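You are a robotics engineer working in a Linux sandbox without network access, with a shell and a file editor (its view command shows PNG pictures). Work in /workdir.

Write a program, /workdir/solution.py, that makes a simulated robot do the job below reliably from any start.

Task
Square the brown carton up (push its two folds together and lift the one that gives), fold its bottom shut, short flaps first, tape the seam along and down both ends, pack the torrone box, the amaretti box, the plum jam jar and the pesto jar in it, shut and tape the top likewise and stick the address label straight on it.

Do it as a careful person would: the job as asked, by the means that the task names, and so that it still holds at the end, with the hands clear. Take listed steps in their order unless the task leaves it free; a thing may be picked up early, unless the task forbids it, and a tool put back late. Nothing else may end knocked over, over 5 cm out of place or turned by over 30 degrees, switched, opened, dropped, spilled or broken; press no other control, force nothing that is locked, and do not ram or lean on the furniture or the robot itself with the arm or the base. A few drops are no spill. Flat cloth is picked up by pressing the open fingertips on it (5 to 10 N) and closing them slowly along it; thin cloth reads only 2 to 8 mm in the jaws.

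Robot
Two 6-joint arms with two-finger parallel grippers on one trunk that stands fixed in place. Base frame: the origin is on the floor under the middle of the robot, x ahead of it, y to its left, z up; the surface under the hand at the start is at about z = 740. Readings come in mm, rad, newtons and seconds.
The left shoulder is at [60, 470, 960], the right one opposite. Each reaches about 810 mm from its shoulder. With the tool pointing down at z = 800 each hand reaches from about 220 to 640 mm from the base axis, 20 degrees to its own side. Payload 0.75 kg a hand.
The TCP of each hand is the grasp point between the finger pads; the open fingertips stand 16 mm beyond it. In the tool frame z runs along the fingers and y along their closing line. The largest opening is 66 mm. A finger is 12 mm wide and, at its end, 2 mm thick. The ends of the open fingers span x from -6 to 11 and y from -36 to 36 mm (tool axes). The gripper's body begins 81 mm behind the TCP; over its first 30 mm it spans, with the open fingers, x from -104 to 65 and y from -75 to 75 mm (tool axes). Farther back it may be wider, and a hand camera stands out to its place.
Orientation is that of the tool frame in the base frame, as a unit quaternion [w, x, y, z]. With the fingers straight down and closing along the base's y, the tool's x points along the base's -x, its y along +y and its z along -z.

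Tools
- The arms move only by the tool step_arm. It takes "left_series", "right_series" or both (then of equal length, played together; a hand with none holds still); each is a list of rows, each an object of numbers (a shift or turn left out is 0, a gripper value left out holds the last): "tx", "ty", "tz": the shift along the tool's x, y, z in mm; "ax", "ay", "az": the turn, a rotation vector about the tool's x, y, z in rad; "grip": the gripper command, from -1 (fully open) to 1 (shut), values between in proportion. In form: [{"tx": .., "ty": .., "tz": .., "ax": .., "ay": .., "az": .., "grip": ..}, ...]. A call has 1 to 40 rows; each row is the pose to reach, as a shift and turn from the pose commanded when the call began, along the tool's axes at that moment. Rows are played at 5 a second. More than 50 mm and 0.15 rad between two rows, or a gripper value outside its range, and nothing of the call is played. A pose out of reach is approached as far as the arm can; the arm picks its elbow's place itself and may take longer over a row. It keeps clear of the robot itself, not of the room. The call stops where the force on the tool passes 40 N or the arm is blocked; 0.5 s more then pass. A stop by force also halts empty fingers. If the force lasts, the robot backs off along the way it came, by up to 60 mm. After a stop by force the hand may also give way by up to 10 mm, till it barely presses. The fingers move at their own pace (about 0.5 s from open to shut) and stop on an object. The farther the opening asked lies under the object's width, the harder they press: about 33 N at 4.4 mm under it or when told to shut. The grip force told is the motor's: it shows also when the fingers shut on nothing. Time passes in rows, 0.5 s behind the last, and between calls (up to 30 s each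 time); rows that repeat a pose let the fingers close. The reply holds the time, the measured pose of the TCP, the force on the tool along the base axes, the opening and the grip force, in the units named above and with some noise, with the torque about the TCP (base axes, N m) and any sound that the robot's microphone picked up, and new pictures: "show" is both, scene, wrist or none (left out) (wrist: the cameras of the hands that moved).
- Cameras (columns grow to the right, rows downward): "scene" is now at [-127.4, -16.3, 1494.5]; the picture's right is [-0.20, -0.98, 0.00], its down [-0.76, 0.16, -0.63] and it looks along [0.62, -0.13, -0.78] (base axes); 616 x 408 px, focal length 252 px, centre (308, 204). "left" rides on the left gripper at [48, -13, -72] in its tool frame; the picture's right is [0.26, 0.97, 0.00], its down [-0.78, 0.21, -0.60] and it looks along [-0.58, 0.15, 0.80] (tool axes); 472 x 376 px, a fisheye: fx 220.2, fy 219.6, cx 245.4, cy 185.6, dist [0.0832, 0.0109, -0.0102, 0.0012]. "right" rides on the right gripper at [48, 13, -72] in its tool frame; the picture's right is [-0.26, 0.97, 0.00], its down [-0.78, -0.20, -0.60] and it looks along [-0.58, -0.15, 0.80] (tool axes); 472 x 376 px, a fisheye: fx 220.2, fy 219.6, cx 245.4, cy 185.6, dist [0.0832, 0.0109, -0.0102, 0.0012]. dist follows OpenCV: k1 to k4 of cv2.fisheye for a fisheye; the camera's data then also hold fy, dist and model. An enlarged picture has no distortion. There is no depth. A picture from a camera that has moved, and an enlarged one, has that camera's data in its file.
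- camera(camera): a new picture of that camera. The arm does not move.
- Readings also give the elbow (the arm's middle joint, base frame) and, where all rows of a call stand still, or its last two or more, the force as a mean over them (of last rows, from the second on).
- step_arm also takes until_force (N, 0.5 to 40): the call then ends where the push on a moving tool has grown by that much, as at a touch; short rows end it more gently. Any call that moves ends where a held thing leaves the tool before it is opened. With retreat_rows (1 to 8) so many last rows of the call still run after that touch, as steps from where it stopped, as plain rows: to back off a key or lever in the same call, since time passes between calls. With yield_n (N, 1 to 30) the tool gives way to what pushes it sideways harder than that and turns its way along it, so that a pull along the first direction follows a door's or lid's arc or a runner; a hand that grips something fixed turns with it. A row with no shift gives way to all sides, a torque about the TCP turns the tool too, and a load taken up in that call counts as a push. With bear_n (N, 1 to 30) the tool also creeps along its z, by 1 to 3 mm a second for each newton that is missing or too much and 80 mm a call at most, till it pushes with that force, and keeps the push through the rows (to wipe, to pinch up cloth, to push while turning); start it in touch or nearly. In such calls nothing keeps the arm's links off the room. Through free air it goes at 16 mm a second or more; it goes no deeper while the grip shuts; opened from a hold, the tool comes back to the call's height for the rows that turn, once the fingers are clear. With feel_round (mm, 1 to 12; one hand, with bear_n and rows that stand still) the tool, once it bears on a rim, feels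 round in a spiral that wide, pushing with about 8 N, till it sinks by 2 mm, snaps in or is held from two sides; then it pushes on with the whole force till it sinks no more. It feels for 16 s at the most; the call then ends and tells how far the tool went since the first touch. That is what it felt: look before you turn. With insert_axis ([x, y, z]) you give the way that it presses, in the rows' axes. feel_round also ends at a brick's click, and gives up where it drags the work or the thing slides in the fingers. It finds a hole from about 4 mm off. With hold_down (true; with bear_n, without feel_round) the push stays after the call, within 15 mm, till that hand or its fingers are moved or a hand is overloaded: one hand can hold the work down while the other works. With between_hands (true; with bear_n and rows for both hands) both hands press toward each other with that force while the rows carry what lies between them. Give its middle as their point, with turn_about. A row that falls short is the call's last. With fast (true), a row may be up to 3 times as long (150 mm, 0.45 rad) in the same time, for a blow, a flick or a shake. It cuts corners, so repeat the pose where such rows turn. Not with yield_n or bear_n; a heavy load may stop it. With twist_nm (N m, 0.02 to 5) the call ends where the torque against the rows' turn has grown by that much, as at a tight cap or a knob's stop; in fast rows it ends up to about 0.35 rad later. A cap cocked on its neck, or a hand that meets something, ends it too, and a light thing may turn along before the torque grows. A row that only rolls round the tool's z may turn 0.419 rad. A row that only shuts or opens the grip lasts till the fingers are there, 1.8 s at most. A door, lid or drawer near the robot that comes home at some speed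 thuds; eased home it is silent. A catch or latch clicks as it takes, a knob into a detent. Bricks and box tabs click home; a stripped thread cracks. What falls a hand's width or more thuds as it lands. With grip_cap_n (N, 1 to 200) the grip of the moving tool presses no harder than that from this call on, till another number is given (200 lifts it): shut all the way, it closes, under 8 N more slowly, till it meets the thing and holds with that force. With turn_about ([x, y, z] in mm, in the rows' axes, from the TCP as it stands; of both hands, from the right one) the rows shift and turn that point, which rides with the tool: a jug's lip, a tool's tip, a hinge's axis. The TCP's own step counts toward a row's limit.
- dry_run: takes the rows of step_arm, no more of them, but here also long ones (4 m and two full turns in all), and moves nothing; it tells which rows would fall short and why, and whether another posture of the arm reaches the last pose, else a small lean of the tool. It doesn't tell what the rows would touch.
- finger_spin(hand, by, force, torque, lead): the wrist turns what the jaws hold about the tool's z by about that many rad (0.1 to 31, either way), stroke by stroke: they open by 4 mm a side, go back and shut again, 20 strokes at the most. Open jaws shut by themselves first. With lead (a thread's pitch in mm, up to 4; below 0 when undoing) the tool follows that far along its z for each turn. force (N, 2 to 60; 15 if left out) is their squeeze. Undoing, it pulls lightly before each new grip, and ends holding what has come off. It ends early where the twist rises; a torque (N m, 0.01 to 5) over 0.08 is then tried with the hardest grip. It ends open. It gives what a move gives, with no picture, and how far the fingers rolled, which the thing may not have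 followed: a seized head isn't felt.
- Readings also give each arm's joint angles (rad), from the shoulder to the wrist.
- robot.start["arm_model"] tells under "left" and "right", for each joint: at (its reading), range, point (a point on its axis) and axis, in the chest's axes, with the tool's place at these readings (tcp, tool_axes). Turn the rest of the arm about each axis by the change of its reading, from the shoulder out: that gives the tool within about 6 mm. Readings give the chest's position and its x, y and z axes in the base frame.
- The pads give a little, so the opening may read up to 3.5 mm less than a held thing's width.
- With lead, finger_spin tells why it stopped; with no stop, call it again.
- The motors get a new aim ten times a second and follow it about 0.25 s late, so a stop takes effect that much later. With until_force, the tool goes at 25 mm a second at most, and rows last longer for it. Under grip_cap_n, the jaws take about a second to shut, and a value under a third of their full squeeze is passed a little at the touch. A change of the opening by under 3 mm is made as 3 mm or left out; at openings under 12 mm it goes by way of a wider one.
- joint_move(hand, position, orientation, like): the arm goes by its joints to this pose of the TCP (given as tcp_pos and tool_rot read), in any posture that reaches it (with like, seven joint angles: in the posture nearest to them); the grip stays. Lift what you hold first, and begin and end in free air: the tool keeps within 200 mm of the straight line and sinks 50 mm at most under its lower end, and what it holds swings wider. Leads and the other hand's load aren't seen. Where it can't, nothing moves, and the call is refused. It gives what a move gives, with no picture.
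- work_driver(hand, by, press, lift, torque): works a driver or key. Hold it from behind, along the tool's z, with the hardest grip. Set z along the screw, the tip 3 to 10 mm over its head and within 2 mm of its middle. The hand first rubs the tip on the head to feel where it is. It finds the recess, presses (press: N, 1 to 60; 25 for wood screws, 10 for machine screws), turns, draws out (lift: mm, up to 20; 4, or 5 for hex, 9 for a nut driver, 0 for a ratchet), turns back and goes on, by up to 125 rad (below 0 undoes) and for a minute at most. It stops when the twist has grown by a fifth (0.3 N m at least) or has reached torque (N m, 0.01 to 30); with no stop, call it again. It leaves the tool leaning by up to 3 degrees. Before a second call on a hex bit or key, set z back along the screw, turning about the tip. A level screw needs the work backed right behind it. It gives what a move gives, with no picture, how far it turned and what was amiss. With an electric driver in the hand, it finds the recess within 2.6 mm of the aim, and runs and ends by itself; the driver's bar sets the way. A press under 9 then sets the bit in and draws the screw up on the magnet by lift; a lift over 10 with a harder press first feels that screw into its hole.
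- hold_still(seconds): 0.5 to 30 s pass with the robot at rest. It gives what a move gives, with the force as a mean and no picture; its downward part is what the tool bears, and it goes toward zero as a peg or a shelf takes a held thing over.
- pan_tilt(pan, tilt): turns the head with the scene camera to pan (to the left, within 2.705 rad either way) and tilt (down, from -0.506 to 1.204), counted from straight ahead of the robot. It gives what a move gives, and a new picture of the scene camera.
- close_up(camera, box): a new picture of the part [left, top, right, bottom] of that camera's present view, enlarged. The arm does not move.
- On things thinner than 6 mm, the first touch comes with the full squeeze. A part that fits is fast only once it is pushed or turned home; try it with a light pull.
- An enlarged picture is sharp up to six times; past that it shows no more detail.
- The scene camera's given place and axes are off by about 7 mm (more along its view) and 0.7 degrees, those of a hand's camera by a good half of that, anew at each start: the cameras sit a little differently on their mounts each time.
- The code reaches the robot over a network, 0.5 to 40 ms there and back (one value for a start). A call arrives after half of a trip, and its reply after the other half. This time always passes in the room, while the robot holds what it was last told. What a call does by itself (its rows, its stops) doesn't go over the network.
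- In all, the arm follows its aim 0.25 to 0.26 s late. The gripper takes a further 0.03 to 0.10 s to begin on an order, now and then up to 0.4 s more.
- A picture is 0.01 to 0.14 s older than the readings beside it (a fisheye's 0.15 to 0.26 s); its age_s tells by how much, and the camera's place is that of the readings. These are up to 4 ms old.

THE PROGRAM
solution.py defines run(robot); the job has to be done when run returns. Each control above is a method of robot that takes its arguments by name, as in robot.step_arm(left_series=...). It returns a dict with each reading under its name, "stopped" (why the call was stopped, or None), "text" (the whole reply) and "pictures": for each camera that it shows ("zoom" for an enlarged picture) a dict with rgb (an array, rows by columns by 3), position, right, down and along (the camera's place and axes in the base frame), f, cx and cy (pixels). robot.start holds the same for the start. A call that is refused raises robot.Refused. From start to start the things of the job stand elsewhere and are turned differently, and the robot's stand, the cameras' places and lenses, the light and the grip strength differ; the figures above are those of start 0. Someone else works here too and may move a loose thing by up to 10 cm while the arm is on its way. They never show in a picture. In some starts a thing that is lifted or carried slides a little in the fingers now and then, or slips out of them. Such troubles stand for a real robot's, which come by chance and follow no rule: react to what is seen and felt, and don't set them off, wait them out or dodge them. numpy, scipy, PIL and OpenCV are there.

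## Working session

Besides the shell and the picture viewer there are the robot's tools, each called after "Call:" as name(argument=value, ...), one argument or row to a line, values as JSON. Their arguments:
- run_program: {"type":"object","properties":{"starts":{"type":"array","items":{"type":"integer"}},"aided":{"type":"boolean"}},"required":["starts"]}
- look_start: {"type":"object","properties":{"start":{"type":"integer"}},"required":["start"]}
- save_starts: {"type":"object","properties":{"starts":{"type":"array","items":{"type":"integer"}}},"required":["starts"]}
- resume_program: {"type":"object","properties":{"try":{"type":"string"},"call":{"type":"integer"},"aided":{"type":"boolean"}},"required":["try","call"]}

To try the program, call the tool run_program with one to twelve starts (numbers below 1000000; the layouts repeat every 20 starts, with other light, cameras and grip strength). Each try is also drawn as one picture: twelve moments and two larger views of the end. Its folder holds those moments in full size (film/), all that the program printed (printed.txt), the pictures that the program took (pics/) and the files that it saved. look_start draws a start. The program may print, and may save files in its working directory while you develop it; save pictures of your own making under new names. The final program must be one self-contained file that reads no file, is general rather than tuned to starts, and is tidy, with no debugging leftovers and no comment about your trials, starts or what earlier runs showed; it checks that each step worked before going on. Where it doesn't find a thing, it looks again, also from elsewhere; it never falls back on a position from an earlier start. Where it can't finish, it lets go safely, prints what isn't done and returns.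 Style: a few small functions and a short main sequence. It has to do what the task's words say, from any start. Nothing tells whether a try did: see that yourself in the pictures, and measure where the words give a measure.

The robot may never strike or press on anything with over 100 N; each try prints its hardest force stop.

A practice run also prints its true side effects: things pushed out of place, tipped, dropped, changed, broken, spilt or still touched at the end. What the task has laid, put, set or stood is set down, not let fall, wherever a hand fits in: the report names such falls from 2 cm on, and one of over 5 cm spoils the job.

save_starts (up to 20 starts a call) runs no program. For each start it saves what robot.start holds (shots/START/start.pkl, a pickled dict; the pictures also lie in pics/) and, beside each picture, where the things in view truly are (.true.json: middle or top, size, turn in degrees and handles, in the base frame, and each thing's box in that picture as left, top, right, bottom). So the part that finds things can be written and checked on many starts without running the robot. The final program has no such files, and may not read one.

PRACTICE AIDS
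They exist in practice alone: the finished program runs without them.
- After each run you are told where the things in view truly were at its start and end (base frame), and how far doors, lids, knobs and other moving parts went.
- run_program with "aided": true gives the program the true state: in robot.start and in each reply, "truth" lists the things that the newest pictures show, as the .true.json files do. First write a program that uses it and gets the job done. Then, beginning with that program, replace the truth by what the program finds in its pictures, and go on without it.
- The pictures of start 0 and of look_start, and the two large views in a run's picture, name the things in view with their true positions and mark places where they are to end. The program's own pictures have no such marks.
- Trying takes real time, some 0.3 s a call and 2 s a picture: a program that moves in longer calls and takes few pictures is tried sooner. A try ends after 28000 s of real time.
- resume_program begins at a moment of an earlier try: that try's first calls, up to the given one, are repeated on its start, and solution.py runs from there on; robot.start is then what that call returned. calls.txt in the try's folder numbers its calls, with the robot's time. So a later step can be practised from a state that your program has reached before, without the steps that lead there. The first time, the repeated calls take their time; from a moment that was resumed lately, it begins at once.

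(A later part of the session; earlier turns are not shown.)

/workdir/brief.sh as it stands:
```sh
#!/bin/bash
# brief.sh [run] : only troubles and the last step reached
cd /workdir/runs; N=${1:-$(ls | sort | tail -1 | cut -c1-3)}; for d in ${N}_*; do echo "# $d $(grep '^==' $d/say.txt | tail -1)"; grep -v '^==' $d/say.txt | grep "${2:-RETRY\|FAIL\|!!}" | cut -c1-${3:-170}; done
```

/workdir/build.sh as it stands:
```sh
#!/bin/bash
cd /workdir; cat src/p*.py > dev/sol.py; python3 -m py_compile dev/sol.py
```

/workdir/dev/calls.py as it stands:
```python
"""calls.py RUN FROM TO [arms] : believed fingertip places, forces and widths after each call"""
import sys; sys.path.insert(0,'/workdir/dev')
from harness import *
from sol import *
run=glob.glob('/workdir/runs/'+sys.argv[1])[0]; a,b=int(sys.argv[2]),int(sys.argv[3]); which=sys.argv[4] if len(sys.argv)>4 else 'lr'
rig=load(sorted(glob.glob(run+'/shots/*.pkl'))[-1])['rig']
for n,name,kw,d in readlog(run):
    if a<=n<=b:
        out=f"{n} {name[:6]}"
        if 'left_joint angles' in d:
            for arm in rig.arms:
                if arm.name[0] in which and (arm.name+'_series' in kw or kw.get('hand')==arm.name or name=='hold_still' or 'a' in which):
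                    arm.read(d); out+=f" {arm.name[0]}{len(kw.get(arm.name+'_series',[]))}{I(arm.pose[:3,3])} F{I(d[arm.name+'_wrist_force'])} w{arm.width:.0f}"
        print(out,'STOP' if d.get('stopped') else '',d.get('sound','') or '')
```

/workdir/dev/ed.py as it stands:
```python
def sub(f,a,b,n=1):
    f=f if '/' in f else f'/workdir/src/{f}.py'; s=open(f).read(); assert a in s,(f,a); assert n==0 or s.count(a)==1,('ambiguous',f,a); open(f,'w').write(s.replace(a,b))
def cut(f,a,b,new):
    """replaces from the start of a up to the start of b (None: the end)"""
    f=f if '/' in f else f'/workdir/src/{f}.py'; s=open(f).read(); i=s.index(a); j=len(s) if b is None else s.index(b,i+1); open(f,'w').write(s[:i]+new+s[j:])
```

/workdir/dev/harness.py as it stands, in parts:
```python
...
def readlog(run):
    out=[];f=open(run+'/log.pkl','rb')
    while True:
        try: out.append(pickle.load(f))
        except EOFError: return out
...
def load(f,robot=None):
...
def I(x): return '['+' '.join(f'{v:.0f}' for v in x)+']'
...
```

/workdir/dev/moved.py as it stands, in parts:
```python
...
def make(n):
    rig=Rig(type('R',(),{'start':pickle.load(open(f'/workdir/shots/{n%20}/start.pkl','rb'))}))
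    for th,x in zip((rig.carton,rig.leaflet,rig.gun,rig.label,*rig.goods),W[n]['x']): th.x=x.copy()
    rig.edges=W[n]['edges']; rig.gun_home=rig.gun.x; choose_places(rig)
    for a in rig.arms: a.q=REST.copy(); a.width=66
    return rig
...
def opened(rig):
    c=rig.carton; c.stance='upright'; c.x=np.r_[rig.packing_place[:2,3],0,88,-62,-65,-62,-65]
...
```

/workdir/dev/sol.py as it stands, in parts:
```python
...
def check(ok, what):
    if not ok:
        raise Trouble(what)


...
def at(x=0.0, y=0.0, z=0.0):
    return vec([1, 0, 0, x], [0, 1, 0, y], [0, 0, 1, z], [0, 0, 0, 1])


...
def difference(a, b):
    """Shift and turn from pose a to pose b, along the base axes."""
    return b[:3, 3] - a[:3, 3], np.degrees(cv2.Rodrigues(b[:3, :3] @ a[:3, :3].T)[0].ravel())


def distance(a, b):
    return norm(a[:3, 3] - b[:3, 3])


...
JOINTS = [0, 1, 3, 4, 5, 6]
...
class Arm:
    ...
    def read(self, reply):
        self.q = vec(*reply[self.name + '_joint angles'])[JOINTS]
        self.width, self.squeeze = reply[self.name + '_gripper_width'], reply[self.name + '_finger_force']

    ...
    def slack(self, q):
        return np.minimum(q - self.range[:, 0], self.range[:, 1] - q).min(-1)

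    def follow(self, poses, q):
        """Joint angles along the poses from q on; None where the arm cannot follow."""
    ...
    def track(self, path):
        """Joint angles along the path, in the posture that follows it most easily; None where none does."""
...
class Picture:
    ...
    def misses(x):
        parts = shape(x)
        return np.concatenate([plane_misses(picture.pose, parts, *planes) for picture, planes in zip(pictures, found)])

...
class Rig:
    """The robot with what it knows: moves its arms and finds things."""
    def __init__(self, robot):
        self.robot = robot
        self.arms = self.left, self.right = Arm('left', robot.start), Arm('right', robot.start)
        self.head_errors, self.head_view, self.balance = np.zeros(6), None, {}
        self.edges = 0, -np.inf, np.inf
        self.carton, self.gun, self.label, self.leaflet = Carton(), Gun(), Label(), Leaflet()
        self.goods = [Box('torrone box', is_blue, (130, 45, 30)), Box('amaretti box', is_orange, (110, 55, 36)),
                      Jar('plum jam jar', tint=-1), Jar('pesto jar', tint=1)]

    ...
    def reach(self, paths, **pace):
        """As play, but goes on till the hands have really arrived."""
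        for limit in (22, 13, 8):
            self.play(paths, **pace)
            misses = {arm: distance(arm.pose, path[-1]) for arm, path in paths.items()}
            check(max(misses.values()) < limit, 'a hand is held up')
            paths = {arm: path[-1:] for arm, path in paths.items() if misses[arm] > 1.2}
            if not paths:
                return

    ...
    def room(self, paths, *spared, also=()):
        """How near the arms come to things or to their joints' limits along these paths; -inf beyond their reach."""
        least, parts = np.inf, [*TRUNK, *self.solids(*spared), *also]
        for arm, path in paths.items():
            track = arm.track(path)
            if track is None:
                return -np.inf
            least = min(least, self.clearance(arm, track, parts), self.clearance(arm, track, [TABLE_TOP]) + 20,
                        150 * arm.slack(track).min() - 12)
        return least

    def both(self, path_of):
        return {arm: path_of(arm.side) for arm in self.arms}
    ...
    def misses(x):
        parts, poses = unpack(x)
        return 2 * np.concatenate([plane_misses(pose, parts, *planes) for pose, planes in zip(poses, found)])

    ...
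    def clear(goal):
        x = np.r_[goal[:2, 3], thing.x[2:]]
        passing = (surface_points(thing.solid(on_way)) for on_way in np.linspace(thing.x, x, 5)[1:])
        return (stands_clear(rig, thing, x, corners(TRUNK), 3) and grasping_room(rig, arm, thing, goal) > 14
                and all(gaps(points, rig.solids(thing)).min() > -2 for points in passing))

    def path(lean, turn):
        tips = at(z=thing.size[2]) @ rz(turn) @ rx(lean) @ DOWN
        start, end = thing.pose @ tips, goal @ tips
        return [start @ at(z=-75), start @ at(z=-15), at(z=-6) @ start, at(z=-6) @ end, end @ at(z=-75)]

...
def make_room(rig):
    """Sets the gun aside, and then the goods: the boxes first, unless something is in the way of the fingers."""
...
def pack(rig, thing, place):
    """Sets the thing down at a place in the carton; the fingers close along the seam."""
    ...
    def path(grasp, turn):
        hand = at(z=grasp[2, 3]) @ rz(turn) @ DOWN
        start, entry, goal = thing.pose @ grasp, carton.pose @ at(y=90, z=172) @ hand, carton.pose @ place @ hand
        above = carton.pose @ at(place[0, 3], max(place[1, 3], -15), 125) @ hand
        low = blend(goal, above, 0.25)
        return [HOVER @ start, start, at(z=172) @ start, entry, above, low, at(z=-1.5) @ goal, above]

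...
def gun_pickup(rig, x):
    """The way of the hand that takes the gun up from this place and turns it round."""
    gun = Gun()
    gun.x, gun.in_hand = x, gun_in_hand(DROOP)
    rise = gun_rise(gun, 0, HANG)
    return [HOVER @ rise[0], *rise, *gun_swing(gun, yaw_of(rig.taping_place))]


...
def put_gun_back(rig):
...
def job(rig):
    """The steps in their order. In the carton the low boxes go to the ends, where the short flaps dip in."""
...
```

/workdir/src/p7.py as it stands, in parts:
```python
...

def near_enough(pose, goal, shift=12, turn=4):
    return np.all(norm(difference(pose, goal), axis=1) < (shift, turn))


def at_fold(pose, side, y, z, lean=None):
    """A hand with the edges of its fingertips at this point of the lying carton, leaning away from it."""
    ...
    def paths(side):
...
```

```bash
cd /workdir; ./brief.sh 111 "RETRY\|FAIL\|!!\|MISS\|shove\|amaretti\|torrone" 130
```

```text
# 111_start208 == 2 call 258 t 274 real 452
  shove [395 37 -90] to [437 37] room 11
  shoved [437 33 -89]
   140 head torrone 0.64 [290 -6 -12] err[18 -6 0] 
   RETRY 144 'the torrone box was moved') set_aside:1839 move_to:1764 carry:1717 take:1695 check_unmoved:1685
# 111_start215 == 2 call 727 t 914 real 1620
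  shove [620 195 -11] to [700 185] room 8
  shoved [700 183 -10]
   RETRY 191 'the pesto jar was moved') set_aside:1839 move_to:1764 carry:1717 take:1695 check_unmoved:1685
   RETRY 250 'a hand is held up') set_aside:1839 move_to:1764 carry:1722 reach:1002
   RETRY 289 'a hand is held up') set_aside:1839 move_to:1764 carry:1722 reach:1002
   RETRY 316 'a hand is held up') set_aside:1839 move_to:1764 carry:1722 reach:1002
   RETRY 343 'a hand is held up') set_aside:1839 move_to:1764 carry:1722 reach:1002
   RETRY 370 'a hand is held up') set_aside:1839 move_to:1764 carry:1722 reach:1002
   RETRY 378 'a hand is held up') make_room:1943 insist:2339 set_aside:1839 move_to:1764 carry:1722 reach:1002
   RETRY 404 'a hand is held up') set_aside:1839 move_to:1764 carry:1722 reach:1002
   RETRY 428 'a hand is held up') set_aside:1839 move_to:1764 carry:1722 reach:1002
   RETRY 456 'a hand is held up') set_aside:1839 move_to:1764 carry:1722 reach:1002
   RETRY 483 'a hand is held up') set_aside:1839 move_to:1764 carry:1722 reach:1002
   RETRY 509 'a hand is held up') set_aside:1839 move_to:1764 carry:1722 reach:1002
   RETRY 518 'a hand is held up') make_room:1943 insist:2339 set_aside:1839 move_to:1764 carry:1722 reach:1002
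   RETRY 545 'a hand is held up') set_aside:1839 move_to:1764 carry:1722 reach:1002
   RETRY 574 'a hand is held up') set_aside:1839 move_to:1764 carry:1722 reach:1002
   RETRY 602 'a hand is held up') set_aside:1839 move_to:1764 carry:1722 reach:1002
   RETRY 628 'a hand is held up') set_aside:1839 move_to:1764 carry:1722 reach:1002
   RETRY 653 'a hand is held up') set_aside:1839 move_to:1764 carry:1722 reach:1002
   RETRY 662 'a hand is held up') make_room:1943 insist:2339 set_aside:1839 move_to:1764 carry:1722 reach:1002
   696 head pesto j MISS 0.02 [525 320 0 0]  
   698 head pesto j MISS 0.44 [540 325 0 0]  
# 111_start219 == 2 call 256 t 262 real 440
  shove [396 97 -89] to [417 102] room 9
  shoved [420 95 -92]
   144 head torrone 0.97 [299 100 -91] err[3 6 0] 
   148 hand torrone 1.00 [298 100 -91] err[2 6 -0] 
   151 hand torrone 0.98 [298 99 -91] err[2 5 -0] 
   167 hand torrone 1.00 [576 461 -0] err[-3 9 1] 
```

```bash
cd /workdir; sed -n 1716,1725p dev/sol.py; python3 dev/calls.py 111_start215 226 258 l | grep -v "close_\|camera"; python3 dev/calls.py 111_start215 276 291 l | grep -v "close_\|camera"; python3 - <<'E'
import sys; sys.path.insert(0,'/workdir/dev')
from harness import *
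for n,name,kw,d in readlog('/workdir/runs/111_start215'):
    if n in (248,249,250,288,289): print(n, [l for l in d['text'].split('\n') if 'reach' in l or 'stop' in l])
for f in sorted(glob.glob('/workdir/runs/111_start215/shots/*.pkl')):
    n=int(f[-8:-4])
    if 225<n<300:
        r=load(f)['rig']; print(n,*[I(t.x) for t in r.goods])
E
```

```text
    """Takes the thing up and sets it down again at the last pose but one."""
    grasp = take(rig, arm, thing, path)
    arm.mass = 0 if thing is rig.gun else thing.mass
    arm.way += [at(z=path[2][2, 3] - path[1][2, 3]) @ grasp, *path[3:-2]]
    rig.play({arm: arm.way[1:2]}, speed=90)
    rig.reach({arm: path[3:-2]}, speed=130)
    rig.reach({arm: [at(z=min(8, path[-3][2, 3] - path[-2][2, 3])) @ path[-2]]}, speed=90)
    rig.play({arm: [path[-2]]}, speed=25, touch=True)
    let_go(rig, arm, thing, path[-1])

226 step_a l1[692 184 780] F[8 -6 -4] w0  
227 step_a l16[663 237 770] F[9 -6 -3] w0  
228 step_a l3[614 249 830] F[8 -2 -4] w0  
229 hold_s l0[613 250 829] F[7 -3 -3] w0  
231 step_a l1[611 249 827] F[5 -1 -3] w66  
232 joint_ l0[651 248 828] F[-10 4 1] w66  
233 joint_ l0[675 235 830] F[-12 5 0] w66  
234 joint_ l0[681 208 831] F[-16 6 1] w66  
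235 hold_s l0[682 207 832] F[-16 7 1] w66  
237 step_a l3[684 210 793] F[2 -1 2] w66  
238 step_a l1[683 210 788] F[11 -5 -2] w66  
239 step_a l1[680 211 786] F[-1 0 -3] w66  
240 hold_s l0[680 212 786] F[-0 -0 -3] w66  
242 step_a l3[684 209 760] F[-14 7 2] w66  
243 step_a l1[686 209 758] F[12 -5 -3] w66  
244 step_a l1[684 209 758] F[12 -4 -5] w66  
245 step_a l1[684 208 759] F[8 -4 0] w44  
246 step_a l5[683 207 834] F[0 -1 -6] w44  
247 step_a l16[357 444 839] F[6 -2 -4] w44  
248 step_a l1[355 446 836] F[1 -0 2] w44  
249 step_a l1[354 444 834] F[-4 0 -0] w44  
250 step_a l4[356 444 796] F[2 -1 0] w44  
251 step_a l25[680 208 766] F[2 1 1] w44  
252 step_a l3[682 207 760] F[-15 6 7] w44  
253 step_a l1[680 209 751] F[-16 8 2] w66  
254 step_a l9[663 212 873] F[-0 -0 -3] w66  
255 step_a  
256 step_a  
257 joint_ l0[569 372 977] F[11 -2 1] w66  
258 joint_ l0[398 474 1026] F[7 -0 1] w66  
277 step_a l3[665 232 792] F[-1 0 2] w66  
278 step_a l1[665 232 790] F[8 -3 -2] w66  
279 step_a l1[664 231 790] F[2 0 -3] w66  
280 hold_s l0[664 231 790] F[0 0 -4] w66  
282 step_a l3[663 230 759] F[2 -1 3] w66  
283 step_a l1[662 230 757] F[1 -1 3] w66  
284 step_a l1[661 232 754] F[-1 -1 2] w44  
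285 step_a l5[661 232 831] F[-0 1 -6] w44  
286 step_a l15[357 446 837] F[6 -0 -4] w44  
287 step_a l1[355 448 836] F[4 1 1] w44  
288 step_a l1[354 445 835] F[-3 1 -1] w44  
289 step_a l4[356 443 787] F[1 -0 -0] w44  
290 step_a l25[658 224 768] F[2 -1 2] w44  
291 step_a l3[659 227 754] F[-13 5 4] w44  
248 []
249 []
250 ["left hand out of reach, approached as far as the arm can: row 3 (row 3: the arm can't take that pose from this posture; short by 13.0 mm and 0.035 rad)"]
288 []
289 ["left hand out of reach, approached as far as the arm can: row 3 (row 3: the arm can't take that pose from this posture; short by 5.0 mm and 0.017 rad)"]
230 [661 241 -10] [579 445 -0] [579 355 0 0] [460 385 0 0]
236 [682 208 -15] [579 445 -0] [579 355 0 0] [460 385 0 0]
241 [683 209 -15] [579 445 -0] [579 355 0 0] [460 385 0 0]
260 [683 209 -15] [579 445 -0] [579 355 0 0] [460 385 0 0]
265 [682 207 -16] [579 445 -0] [579 355 0 0] [460 385 0 0]
272 [665 238 -16] [579 445 -0] [579 355 0 0] [460 385 0 0]
276 [669 229 -16] [579 445 -0] [579 355 0 0] [460 385 0 0]
281 [665 230 -16] [579 445 -0] [579 355 0 0] [460 385 0 0]
298 [662 231 -17] [579 445 -0] [579 355 0 0] [460 385 0 0]
```

```bash
cd /workdir; python3 - <<'E'
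import sys; sys.path.insert(0,'/workdir/dev')
from harness import *
from sol import *
np.set_printoptions(precision=2,suppress=True,linewidth=150)
L={n:d for n,name,kw,d in readlog('/workdir/runs/111_start215')}
for n in (245,246,247,249,250,288,289): print(n, np.array(L[n]['left_joint angles'])[JOINTS])
rig=load('/workdir/runs/111_start215/shots/0281.pkl')['rig']; arm=rig.left
print(arm.range.T)
arm.read(L[288]); p=arm.pose
print(arm.follow([at(z=-d)@p for d in range(0,90,10)],arm.q))
E
```

```text
245 [ 0.42  1.13  0.71 -0.08  0.89 -2.9 ]
246 [ 0.42  1.03  0.67 -0.06  1.03 -2.92]
247 [ 0.13 -0.14  2.6  -0.24  0.27 -2.73]
249 [ 0.13 -0.13  2.61 -0.22  0.26 -2.75]
250 [ 0.13  0.04  2.63 -1.06  0.09 -1.9 ]
288 [ 0.13 -0.12  2.59 -0.22  0.27  0.4 ]
289 [ 0.13  0.08  2.62 -1.37  0.08  1.56]
[[-3.05 -1.82  0.03 -3.05 -1.83 -3.05]
 [ 3.05  1.22  3.11  3.05  2.2   3.05]]
[[ 0.13 -0.12  2.59 -0.22  0.27  0.4 ]
 [ 0.13 -0.09  2.6  -0.28  0.23  0.46]
 [ 0.13 -0.05  2.61 -0.37  0.18  0.55]
 [ 0.13 -0.    2.61 -0.54  0.14  0.72]
 [ 0.13  0.04  2.62 -0.91  0.1   1.09]
 [ 0.13  0.09  2.62 -1.66  0.08  1.85]
 [ 0.13  0.13  2.63 -2.32  0.11  2.51]
 [ 0.13  0.18  2.63 -2.62  0.14  2.81]
 [ 0.13  0.23  2.63 -2.77  0.19  2.96]]
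```

```bash
cd /workdir; cat > dev/jumps.py <<'E'
from moved import *
def jump(rig,arm,path):
    t=arm.track(path); return np.abs(np.diff(t,axis=0)).max()
out=[]
def carry(rig,arm,th,path): out.append(f'{jump(rig,arm,path):.2f}'); arm.width=min(66,th.thickness+10)
sol.carry=carry
Rig.travel=lambda rig,p:out.extend(f'd{jump(rig,a,w):.2f}' for a,w in p.items())
for n in sorted(W,key=lambda n:n%20)[int(sys.argv[1])::2]:
    rig=make(n); out.clear(); make_room(rig); out.append('g%.2f'%jump(rig,rig.right,gun_pickup(rig,rig.gun.x))); opened(rig); out.append('|')
    for _,step,*a in job(rig):
        if step is pack: pack(rig,*a)
    put_gun_back(rig)
    print(n%20,*out,'',*[I(t.x[:2]) for t in (rig.gun,)],flush=True)
E
cd dev; (python3 jumps.py 0 > /tmp/m0 2>&1 & python3 jumps.py 1 > /tmp/m1 2>&1; wait); cat /tmp/m0 /tmp/m1; grep -n "\.room(" sol.py | cut -c1-150
```

```text
0 0.11 0.16 1.06 0.14 0.15 g0.40 | 0.19 0.11 0.22 0.14 0.11  [534 -427]
2 0.11 0.12 0.25 0.10 d0.09 0.14 g0.40 | 0.19 0.12 0.22 0.18 0.11  [485 -521]
4 0.15 0.19 0.09 0.17 d0.12 0.18 g0.40 | 0.19 0.14 0.22 0.15 0.15  [402 -433]
6 0.16 0.35 0.27 0.27 0.10 g0.40 | 0.19 0.11 0.22 0.17 0.16  [474 -487]
8 0.14 0.12 0.18 0.10 d0.15 0.18 g0.40 | 0.19 0.12 0.22 0.18 0.14  [402 -537]
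10 0.11 0.09 0.11 0.17 0.10 g0.40 | 0.19 0.11 0.22 0.17 0.11  [492 -490]
12 0.12 0.09 1.14 0.13 0.11 g0.40 | 0.18 0.11 0.22 0.10 0.12  [480 -489]
14 0.13 0.15 0.12 0.14 d0.14 0.14 g0.40 | 0.19 0.15 0.22 0.14 0.13  [454 -382]
16 0.12 0.11 0.23 0.14 0.11 g0.40 | 0.19 0.11 0.22 0.10 0.13  [422 -553]
18 0.16 0.58 0.12 0.19 d0.21 0.46 g0.40 | 0.18 0.14 0.22 0.11 0.16  [537 -434]
1 0.11 0.16 0.11 0.13 g0.40 | 0.18 0.11 0.22 0.11 0.10  [594 -449]
3 0.16 0.16 0.20 0.10 d0.15 0.21 g0.40 | 0.19 0.12 0.22 0.10 0.16  [480 -540]
5 0.11 0.17 0.11 0.09 d0.23 0.18 g0.40 | 0.18 0.14 0.22 0.11 0.10  [560 -419]
7 0.11 0.16 0.16 0.15 d0.23 0.24 g0.40 | 0.18 0.13 0.22 0.16 0.11  [508 -477]
9 0.12 0.50 0.26 0.19 0.14 g0.40 | 0.19 0.11 0.22 0.15 0.12  [468 -462]
11 0.12 0.18 0.26 0.20 0.16 g0.43 | 0.19 0.17 0.22 0.29 0.12  [438 -604]
13 0.12 0.12 0.16 0.12 d0.08 0.28 g0.40 | 0.19 0.14 0.22 0.16 0.12  [444 -489]
15 0.14 0.20 1.15 0.11 0.11 g0.40 | 0.18 0.14 0.22 0.10 0.14  [485 -452]
17 0.14 0.12 0.18 0.11 d0.14 0.16 g0.40 | 0.19 0.11 0.22 0.10 0.14  [401 -533]
19 0.15 0.14 0.20 0.11 d0.09 0.15 g0.40 | 0.19 0.14 0.22 0.10 0.15  [401 -520]
1558:        stage, hold = next((option for option in options if rig.room(ways(*option), carton) > -5), (None, None))
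1678:        best = max(best, (rig.room({arm: path}, *spared), path), key=lambda option: option[0])
1826:            rig.room({arm: [at(z=172) @ hand, hand]}, thing, also=flaps) > margin for hand in hands)
1922:        return stands_clear(rig, gun, x, rig.busy, margin) and rig.room(
1960:        ways = (way for way in ways if all(rig.room({arm: part}, thing) > -8 for part in (way[1:3], way[4:7])))
```

```bash
cd /workdir/dev; python3 - <<'E'
from ed import *
sub('p5',"        self.edges = 0, -np.inf, np.inf\n","        self.edges, self.balked = (0, -np.inf, np.inf), []\n")
sub('p5',"""            check(max(misses.values()) < limit, 'a hand is held up')
""","""            self.balked += [path[-1] for arm, path in paths.items() if misses[arm] >= limit]
            check(max(misses.values()) < limit, 'a hand is held up')
""")
sub('p5','''        """How near the arms come to things or to their joints' limits along these paths; -inf beyond their reach."""
''','''        """How near the arms come to things or to their joints' limits along these paths; -inf beyond their reach.

        A pose at which a hand has been held up counts as a tight one.
        """
''')
sub('p5',"""                        150 * arm.slack(track).min() - 12)
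""","""                        150 * arm.slack(track).min() - 12)
            if any(near_enough(*poses, 40, 8) for poses in product(path, self.balked)):
                least = min(least, -6)
""")
s=open('/workdir/src/p7.py').read() if False else None
import glob
p7=glob.glob('/workdir/src/p7*.py')[0]; p1=glob.glob('/workdir/src/p1*.py')[0]
txt='''def near_enough(pose, goal, shift=12, turn=4):
    return np.all(norm(difference(pose, goal), axis=1) < (shift, turn))


'''
sub(p7,txt,'')
print(open(p1).read()[open(p1).read().index('def distance'):][:300])
E
ls ../src; sed -n 46,62p harness.py
```

```text
def distance(a, b):
    return norm(a[:3, 3] - b[:3, 3])


def blend(a, b, share):
    shift, turn = difference(a, b)
    pose = turned(*turn * share) @ a
    pose[:3, 3] = a[:3, 3] + shift * share
    return pose


def subdivide(paths, step, angle):
    """Cuts paths of equally many poses into comm
p1.py
p2.py
p3.py
p4.py
p5.py
p6.py
p7.py
p8.py
p9.py
    class R: start=pickle.load(open('/workdir/shots/0/start.pkl','rb'))
    new=sol.Rig(R)
    for k,v in new.__dict__.items():
        if k not in rig.__dict__: setattr(rig,k,v)
        for a,b in zip(*(([v],[getattr(rig,k)]) if not isinstance(v,(list,tuple)) else (v,getattr(rig,k)))):
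            if isinstance(a,(sol.Thing,sol.Arm)):
                for kk,vv in a.__dict__.items(): b.__dict__.setdefault(kk,vv)
    for g,n in zip(rig.goods,new.goods):
        g.__class__,g.colour,g.name,g.size=type(n),n.colour,n.name,n.size; [g.__dict__.pop(k,0) for k in ('style','spread','turns','region','enough')]
        if isinstance(g,sol.Jar) and g.x is not None and len(g.x)==3: g.x=np.r_[g.x,0]
    if np.shape(getattr(rig,'gun_home',0))==(4,4): rig.gun_home=np.r_[rig.gun_home[:2,3],sol.yaw_of(rig.gun_home)]
    if rig.gun.x is not None and len(rig.gun.x)==3: rig.gun.x=np.r_[rig.gun.x,0]
    if rig.gun.x is not None and rig.gun.x[3]>10: rig.gun.x[3]={180:1,90:2,270:3}[round(rig.gun.x[3])]
    if not hasattr(rig,'busy') and hasattr(rig,'opening_place'): rig.busy=sol.work_points(rig)
    if np.shape(getattr(rig,'gun_home',0))==(3,): rig.gun_home=np.r_[rig.gun_home,0]
    return d
def dump(f,**d): Pack(open(f,'wb')).dump(d)
```

```bash
cd /workdir/dev; python3 - <<'E'
from ed import *
sub('p1','''def blend(a, b, share):''','''def near_enough(pose, goal, shift=12, turn=4):
    return np.all(norm(difference(pose, goal), axis=1) < (shift, turn))


def blend(a, b, share):''')
E
cd ..; ./build.sh; sed -n '/^def pop_open/,$p' src/p7.py
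```

```text
def pop_open(rig):
    """Pushes the two folds together and lifts the right one till the walls stand upright."""
    carton, left, right = rig.carton, rig.left, rig.right

    def arc(angle, radius=156):
        return at_fold(pose, -1, -111 - radius * np.cos(np.radians(angle)), 3.5 + radius * np.sin(np.radians(angle)))

    def beside(z):
        return rig.both(lambda side: [at_fold(pose, side, 124 if side > 0 else -285, z)])

    def gives(z):
        rig.reach({left: beside(8)[left], right: beside(16)[right]})
        rig.reach({right: beside(z)[right]}, speed=20)
        rig.play({left: [at_fold(carton.pose, 1, 110, 4)], right: [at_fold(pose, -1, -265, z)]}, speed=20, touch=True)
        rig.play({right: [at_fold(pose, -1, *point) for point in ((-261, 20), (-255, 35), (-245, 55), (-235, 75))]},
                 speed=25, touch=True)
        if apply(inv(pose) @ right.pose, (-5, 0, 0))[1] < -244:
            return True
        rig.play({left: beside(8)[left], right: beside(60)[right]})
        return False

    flat = carton.x[3] < 12
    if flat:
        carton.stance, carton.x[3] = 'flat', 2
        slide_flat(rig)
    pose = carton.pose
    rig.grip(rig.arms, 56)
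    rig.travel({left: beside(70)[left] + beside(5)[left], right: beside(70)[right] + [arc(0), arc(90)]})
    check(rig.find(carton) < 15, 'the carton was moved')
    pose = carton.pose
    rig.reach(beside(25))
    rig.play(beside(1), speed=30, touch=True)
    pose = at(z=right.pose[2, 3] - beside(5.5)[right][0][2, 3]) @ pose
    carton.stance = 'lying'
    if flat:
        check(any(map(gives, (7, 9, 5.5, 11))), 'the right fold does not give')
    else:
        rig.play({left: [at_fold(carton.pose, 1, 120, 5)], right: [arc(4)]}, speed=50, touch=True)
    rig.play({left: [at_fold(carton.pose, 1, 117, 5)], right: [arc(35)]}, speed=50, touch=True)
    rig.play({right: [arc(angle) for angle in span(45, 90, 9)]}, speed=50, touch=True)
    rig.wait(14)
    rig.play({right: [arc(angle) for angle in (78, 68, 58)] + [arc(45, 165), arc(30, 200)]}, speed=80)
    rig.play({left: [at_fold(pose, 1, 130, 15), at_fold(pose, 1, 190, 90)], right: [arc(28, 215), arc(35, 260)]})


def astride_corner(pose, angle, press):
    """A hand with one finger on the right wall, which stands at this angle, and the other pressing on the top."""
    lean, tilt = np.interp(angle, (30, 55, 90, 140), (66, 45, 45, 20)), np.radians(angle)
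    z = 7 + WIDTH * np.sin(tilt) - 36 * np.sin(np.radians(lean))
    y = -LENGTH / 2 - CARD / np.sin(tilt) - (z - CARD) / np.tan(tilt)
    return pose @ at(0, y, z - press) @ rx(lean) @ DOWN @ at(y=18)


def overbend(rig):
    """Bends the walls well past upright, so that they spring back no farther than that."""
    carton, left, right = rig.carton, rig.left, rig.right

    def stop(y, z):
        return at_fold(carton.pose, 1, y, z, -39)

    def sweep_over(first, last):
        return [astride_corner(carton.pose, angle, np.interp(angle, (75, 95, 115, 140), (-3, 12, 11, 4)))
                for angle in span(first, last, 8)]

    def beside(gap):
        return astride_corner(carton.pose, carton.x[3], -3) @ at(z=-gap) @ at(y=-4)

    rig.grip([left], 56)
    rig.grip([right], 36)
    rig.travel({left: [stop(180, 80), stop(117, 5)], right: [beside(90), *sweep_over(carton.x[3], 140)]})
    check(rig.find(carton) < 15, 'the carton was moved')
    rig.reach({left: [stop(126, 12)], right: [beside(35)]})
    rig.play({left: [stop(115, 4)], right: [beside(0)]}, speed=40, touch=True)
    rig.play({right: sweep_over(carton.x[3], 99)}, speed=50, touch=True)
    rig.wait(8)
    rig.play({left: [stop(140, 18), stop(300, 170)]})
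    rig.play({right: sweep_over(105, 140)}, speed=40, touch=True)
    rig.wait(6)
    rig.play({right: [astride_corner(carton.pose, angle, press) for angle, press in ((125, 0), (110, -6), (95, -45))]},
             speed=50)
    rig.play({right: [at(y=-170) @ right.pose]})


def square_up(rig):
    carton = rig.carton
    rig.find(carton)
    if carton.x[3] < 32:
        pop_open(rig)
        rig.find(carton)
    check(carton.x[3] >= 32, 'the carton stays flat')
    if carton.x[3] < 68:
        overbend(rig)
        rig.find(carton)
    check(carton.x[3] > 68, 'the walls fall back')


def clasp(axis, side, gap):
    """A level hand that presses on an end wall of the carton."""
    return axis @ axes((1, 0, 0), (0, 0, side), (0, -side, 0), (0, side * gap, 0))


def raised(axis):
    return at(z=TABLE + 195 - axis[2, 3]) @ axis


def rolling(start, goal, angle, side):
    """The way of a hand that helps to lift the carton by its axis, roll it away from the robot and set it down."""
    carry = [start, *(raised(start) @ ry(turn) for turn in span(0, angle, 45)),
             raised(goal) @ ry(angle), goal @ ry(angle)]
    return ([at(z=70) @ clasp(start, side, 175), clasp(start, side, 145)], [clasp(axis, side, 107) for axis in carry],
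            [clasp(carry[-1], side, 145), at(z=70) @ clasp(carry[-1], side, 175)])


def tilt_in_hands(rig, goal):
    """By how much the carton, held over the goal, has turned between the hands; 0 unless that shows clearly."""
    carton, hidden_by = rig.carton, [*TRUNK, *rig.left.parts(), *rig.right.parts()]

    def shape(x):
        held = raised(goal) @ at(*x[:3]) @ turned(*x[3:]) @ inv(goal)
        return [part._replace(pose=held @ part.pose) for part in carton.solid(carton.x)]

    picture = rig.zoom(corners(shape(np.zeros(6))), 60)
    x, share = max((fit(shape, vec(0, 0, 0, 0, tilt, 0), vec(8, 8, 8, 1, 8, 2), [picture], carton.style, hidden_by)
                    for tilt in span(-48, 48, 12)), key=lambda option: option[1])
    return x[4] if share > 0.6 and abs(x[4]) > 10 else 0


def roll_over(rig, start_of, goal, angle, width, stance, walls):
    """Takes the carton between the hands, rolls it into another stance and stands it at the packing place."""
    carton = rig.carton
    rig.grip(rig.arms, width)
    rig.travel(rig.both(lambda side: sum(rolling(start_of(), goal, angle, side), [])))
    check(rig.find(carton) < 15, 'the carton was moved')
    start = start_of()
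    ways = rig.both(partial(rolling, start, goal, angle))
    rig.reach({arm: way[0] for arm, way in ways.items()})
    rig.play({arm: way[1][:1] for arm, way in ways.items()}, speed=40, touch=True)
    check(distance(rig.left.pose, rig.right.pose) > 225, 'the hands do not hold the carton')
    rig.play({arm: way[1][1:-1] for arm, way in ways.items()}, speed=90, touch=True)
    carton.stance, carton.x[3:], carton.strips = stance, (walls, 0, 0, 0, 0), 0
    carton.put(rig.packing_place)
    ways = rig.both(partial(rolling, start, goal, min(angle - tilt_in_hands(rig, goal), WIDEST_ROLL)))
    rig.play({arm: way[1][-2:] for arm, way in ways.items()}, speed=90, touch=True)
    rig.play({arm: way[2] for arm, way in ways.items()}, speed=90)


def stand_on_head(rig):
    """Stands the opened carton on its top flaps."""
    carton = rig.carton
    if carton.stance == 'lying':
        roll_over(rig, lambda: carton.pose @ at(y=-80 * np.cos(np.radians(carton.x[3])), z=110),
                  rig.packing_place @ at(27, 0, 134), 90, 66, 'inverted', 89)
    rig.find(carton)


def turning_goal(rig):
    return rig.packing_place @ at(z=82)


def turn_upright(rig):
    carton = rig.carton
    if carton.stance == 'inverted':
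        shift_carton(rig, rig.packing_place)
        roll_over(rig, lambda: carton.pose @ at(z=110), turning_goal(rig), 180, 32, 'upright', 180 - carton.x[3])
    rig.find(carton)


def astride_edge(carton, diagonal, place, side, gap=-2, z=0):
    """An open hand astride an upright edge of the standing carton, on one of its diagonals."""
    edge = apply(rz(carton.x[3]), (0, -diagonal * (WIDTH / 2 + CARD), 0)) + (0, LENGTH / 2 + CARD, 0)
    return (place @ at(*side * edge) @ rz(-45 * diagonal) @ at(0, side * (gap - 29.5), 95 + z) @ rx(-47 * side)
            @ rz(-90 * side) @ DOWN)


def on_end_wall(place, side, gap=-2, z=0):
    """A level hand on an end wall of the upright carton, where long flaps that stand outward leave it room."""
    return clasp(place @ at(z=82 + z) @ ry(180), side, 112 + gap)


def shift_carton(rig, goal, slack=14):
    """Slides the standing carton to another place, held by two opposite edges or walls; if need be in stages."""
    carton = rig.carton

    def ways(stage, hold):
        return rig.both(lambda side: [hold(carton.pose, side, 50, 60), hold(carton.pose, side),
                                      hold(stage, side), hold(stage, side, 50, 60)])

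    for _ in range(5):
        rig.find(carton)
        if near_enough(carton.pose, goal, slack, slack / 2.8):
            return
        spread = min(carton.x[4:]) < -20
        holds = [on_end_wall] if spread else [partial(astride_edge, carton, diagonal) for diagonal in (1, -1)]
        rig.grip(rig.arms, 32 if spread else 66)
        options = product((blend(carton.pose, goal, share) for share in (1, 0.5, 0.25)), holds)
        stage, hold = next((option for option in options if rig.room(ways(*option), carton) > -5), (None, None))
        check(hold, 'the hands cannot get hold of the carton')
        rig.travel(ways(stage, hold))
        if rig.find(carton) < 15:
            rig.reach(rig.both(lambda side: [hold(carton.pose, side, 25)]))
            rig.play(rig.both(lambda side: [hold(carton.pose, side)]), speed=40, touch=True)
            haul(rig, hold, stage)
            rig.play(rig.both(lambda side: [hold(stage, side, 25), hold(stage, side, 50, 60)]), speed=90)
    raise Trouble('the carton does not slide into place')


def at_flap(carton, wall, angle, radius, off, turn):
    """A hand turned so, its tip this far off the outside of a flap; beside the edge of one that stands outward."""
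    _, height, frame = carton.walls(carton.x)[wall]
    edge = frame @ at(z=height) @ rx(-angle) @ at(z=FLAP) @ rx(min(angle, 0) if off > 0 else 0)
    return at(*apply(edge, (0, -off, radius - FLAP))) @ rz(carton.x[2]) @ turn @ DOWN


def astride_short(carton, side, angle, off):
    """An open hand astride an end wall, with its inner finger on the short flap."""
    lean = np.interp(angle, (0, 90, 135, 160), (32, 25, 22, 12))
    return at_flap(carton, LEFT if side > 0 else RIGHT, angle, 46, off, rx(-side * lean)) @ at(y=side * 34)


def at_short(carton, side, angle, off):
    return at_flap(carton, LEFT if side > 0 else RIGHT, angle, 60, off, rx(-side * 12))


def at_long(carton, side, angle, off):
    """The left hand works the near flap and the right hand the far one, so that their pushes cancel."""
    if side > 0:
        return at_flap(carton, NEAR, angle, 62, off, at(y=-30) @ ry(-19) @ rx(-np.interp(angle, (-20, 50), (12, 35))))
    shift, lean = np.interp(angle, (-60, 0), (-45, -30)), np.interp(angle, (-60, 0), (52, 40))
    return at_flap(carton, FAR, angle, 62, off, at(y=shift) @ ry(4) @ rx(lean))


def bend(rig, walls, hand_at, width, off, end, rest):
    """Bends two opposite flaps together to the angle end, and keeps them there till their creases have set."""
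    carton, way = rig.carton, np.sign(off)

    def paths(side):
        begin = way * min(way * carton.x[4:][walls]) - way * 5
        first = hand_at(carton, side, begin, off + way * 14)
        last = hand_at(carton, side, rest - way * 25, off + way * 10)
        return ([at(y=side * 70, z=65) @ first, at(y=side * 20, z=35) @ first, first],
                [hand_at(carton, side, angle, off) for angle in span(begin, end, 15)],
                [hand_at(carton, side, angle, off + way * 3) for angle in span(end, rest - way * 25, 15)[1:]]
                + [at(z=45) @ last, at(y=side * 130, z=80) @ last])

    rig.find(carton)
    if min(carton.x[4:][[LEFT, RIGHT]]) > -25:
        shift_carton(rig, rig.packing_place, 25)
    rig.grip(rig.arms, width)
    rig.travel(rig.both(lambda side: sum(paths(side), [])))
    check(rig.find(carton) < 15, 'the carton was moved')
    ways = rig.both(paths)
    rig.reach({arm: way[0] for arm, way in ways.items()})
    carton.x[4:][walls], carton.loose = rest, walls
    rig.push({arm: way[1] for arm, way in ways.items()}, speed=60)
    rig.wait(13)
    rig.play({arm: way[2] for arm, way in ways.items()}, speed=100)
    rig.find(carton)
    check(min(way * carton.x[4:][walls]) > way * rest - 22, 'the flaps spring back')


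def fold_short_flaps(rig):
    bend(rig, [LEFT, RIGHT], astride_short, width=66, off=2.75, end=166, rest=96)


def fold_long_flaps(rig):
    bend(rig, [NEAR, FAR], at_long, width=0, off=5, end=102, rest=49)


def spread_long_flaps(rig):
    """The top flaps are bent outward, so that a hand can reach into the carton."""
    bend(rig, [NEAR, FAR], at_long, width=0, off=-5, end=-112, rest=-61)


def spread_short_flaps(rig):
    bend(rig, [LEFT, RIGHT], at_short, width=0, off=-4, end=-112, rest=-63)
```

```bash
cd /workdir; grep -h "RETRY" runs/09[2-9]_*/say.txt runs/10[0-6]_*/say.txt 2>/dev/null | sed -E 's/^ *RETRY [0-9]+ //; s/:[0-9]+//g; s/\(stopped in row [0-9]+ \((left|right) hand\): (the held thing|the force|[a-z ]{10}).{0,60}/(\2)/' | cut -c1-110 | sort | uniq -c | sort -rn | head -50
```

```text
     29 'dropped') drop take_gun
     25 'the tape gun lies the wrong way up') park_gun set_gun_right
     25 'the tape gun is not where it was set down') park_gun set_gun_right drag_gun move_to
     25 'the tape gun cannot be moved out of the way') park_gun set_gun_right drag_gun
     23 ) insist pack
     22 'the torrone box was moved') set_aside move_to carry take
     21 'a hand is held up') park_gun set_gun_right drag_gun move_to carry take reach
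     16 'the tape gun is not in the fingers') park_gun set_gun_right drag_gun move_to carry take
      9 'the tape gun is not where it was left') park_gun set_gun_right drag_gun move_to confirm
      7 'the amaretti box was moved') pack carry take
      6 'the flaps spring back') fold_short_flaps bend
      5 'the tape gun was moved') park_gun drag_gun move_to carry take
      5 'the tape gun lies the wrong way up') tape_seam insist park_gun set_gun_right
      5 'the tape gun is not where it was set down') tape_seam insist park_gun set_gun_right drag_gun move_to
      5 'the tape gun is not to be seen') park_gun find
      5 'the label does not lie straight on the carton') g check_label
      5 'a move was stopped (the held thing)
      5 'a hand is held up') set_aside move_to carry reach
      5 'a hand is held up') park_gun set_gun_right drag_gun draw_out reach
      5 'a hand cannot set down what it holds') 
      4 'the tape gun cannot be moved out of the way') tape_seam insist park_gun set_gun_right drag_gun
      4 'the right arm cannot reach its work') spread_long_flaps bend travel
      4 'the plum jam jar was moved') set_aside move_to carry take
      4 'the plum jam jar was moved') pack carry take
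      4 'the plum jam jar is not to be seen') pack find
      4 'the pesto jar is not in the fingers') pack set_aside stand_up move_to carry take
      4 'a move was stopped (the held thing)ay recover
      4 'a move was stopped (the force )un move_to carry take reach play recover
      4 'a hand is held up') tape_seam insist park_gun set_gun_right drag_gun move_to carry take reach
      3 'the tape gun was moved') tape_seam take_gun take
      3 'the amaretti box is not where it was left') set_aside draw_out confirm
      3 'a hand is held up') pack set_aside stand_up move_to carry take reach
      3 'a hand is held up') pack carry take reach
      2 'the torrone box was moved') make_room insist set_aside move_to carry take
      2 'the tape gun is not where it was left') tape_seam insist park_gun set_gun_right drag_gun move_to confirm
      2 'the pesto jar is not to be seen') find_things find
      2 'the left arm cannot follow its path') set_aside move_to carry reach play plan
      2 'the carton was moved') stand_on_head roll_over
      2 'the amaretti box did not slide along') set_aside draw_out
      2 'a hand is held up') pack set_aside stand_up move_to carry carry take reach
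      2 'a hand is held up') pack set_aside stand_up move_to carry carry reach
      1 'the tape gun was moved') drop take_gun take
      1 'the plum jam jar was moved') pack set_aside move_to carry carry take
      1 'the plum jam jar is not to be seen') pack set_aside find
      1 'the plum jam jar is not in the fingers') pack carry take
      1 'the pesto jar was moved') set_aside move_to carry take check_unmoved
      1 'the pesto jar was moved') set_aside move_to carry take
      1 'the pesto jar was moved') pack carry take
      1 'the flaps spring back') spread_long_flaps bend
      1 'the amaretti box was moved') set_aside move_to carry take check_unmoved
```

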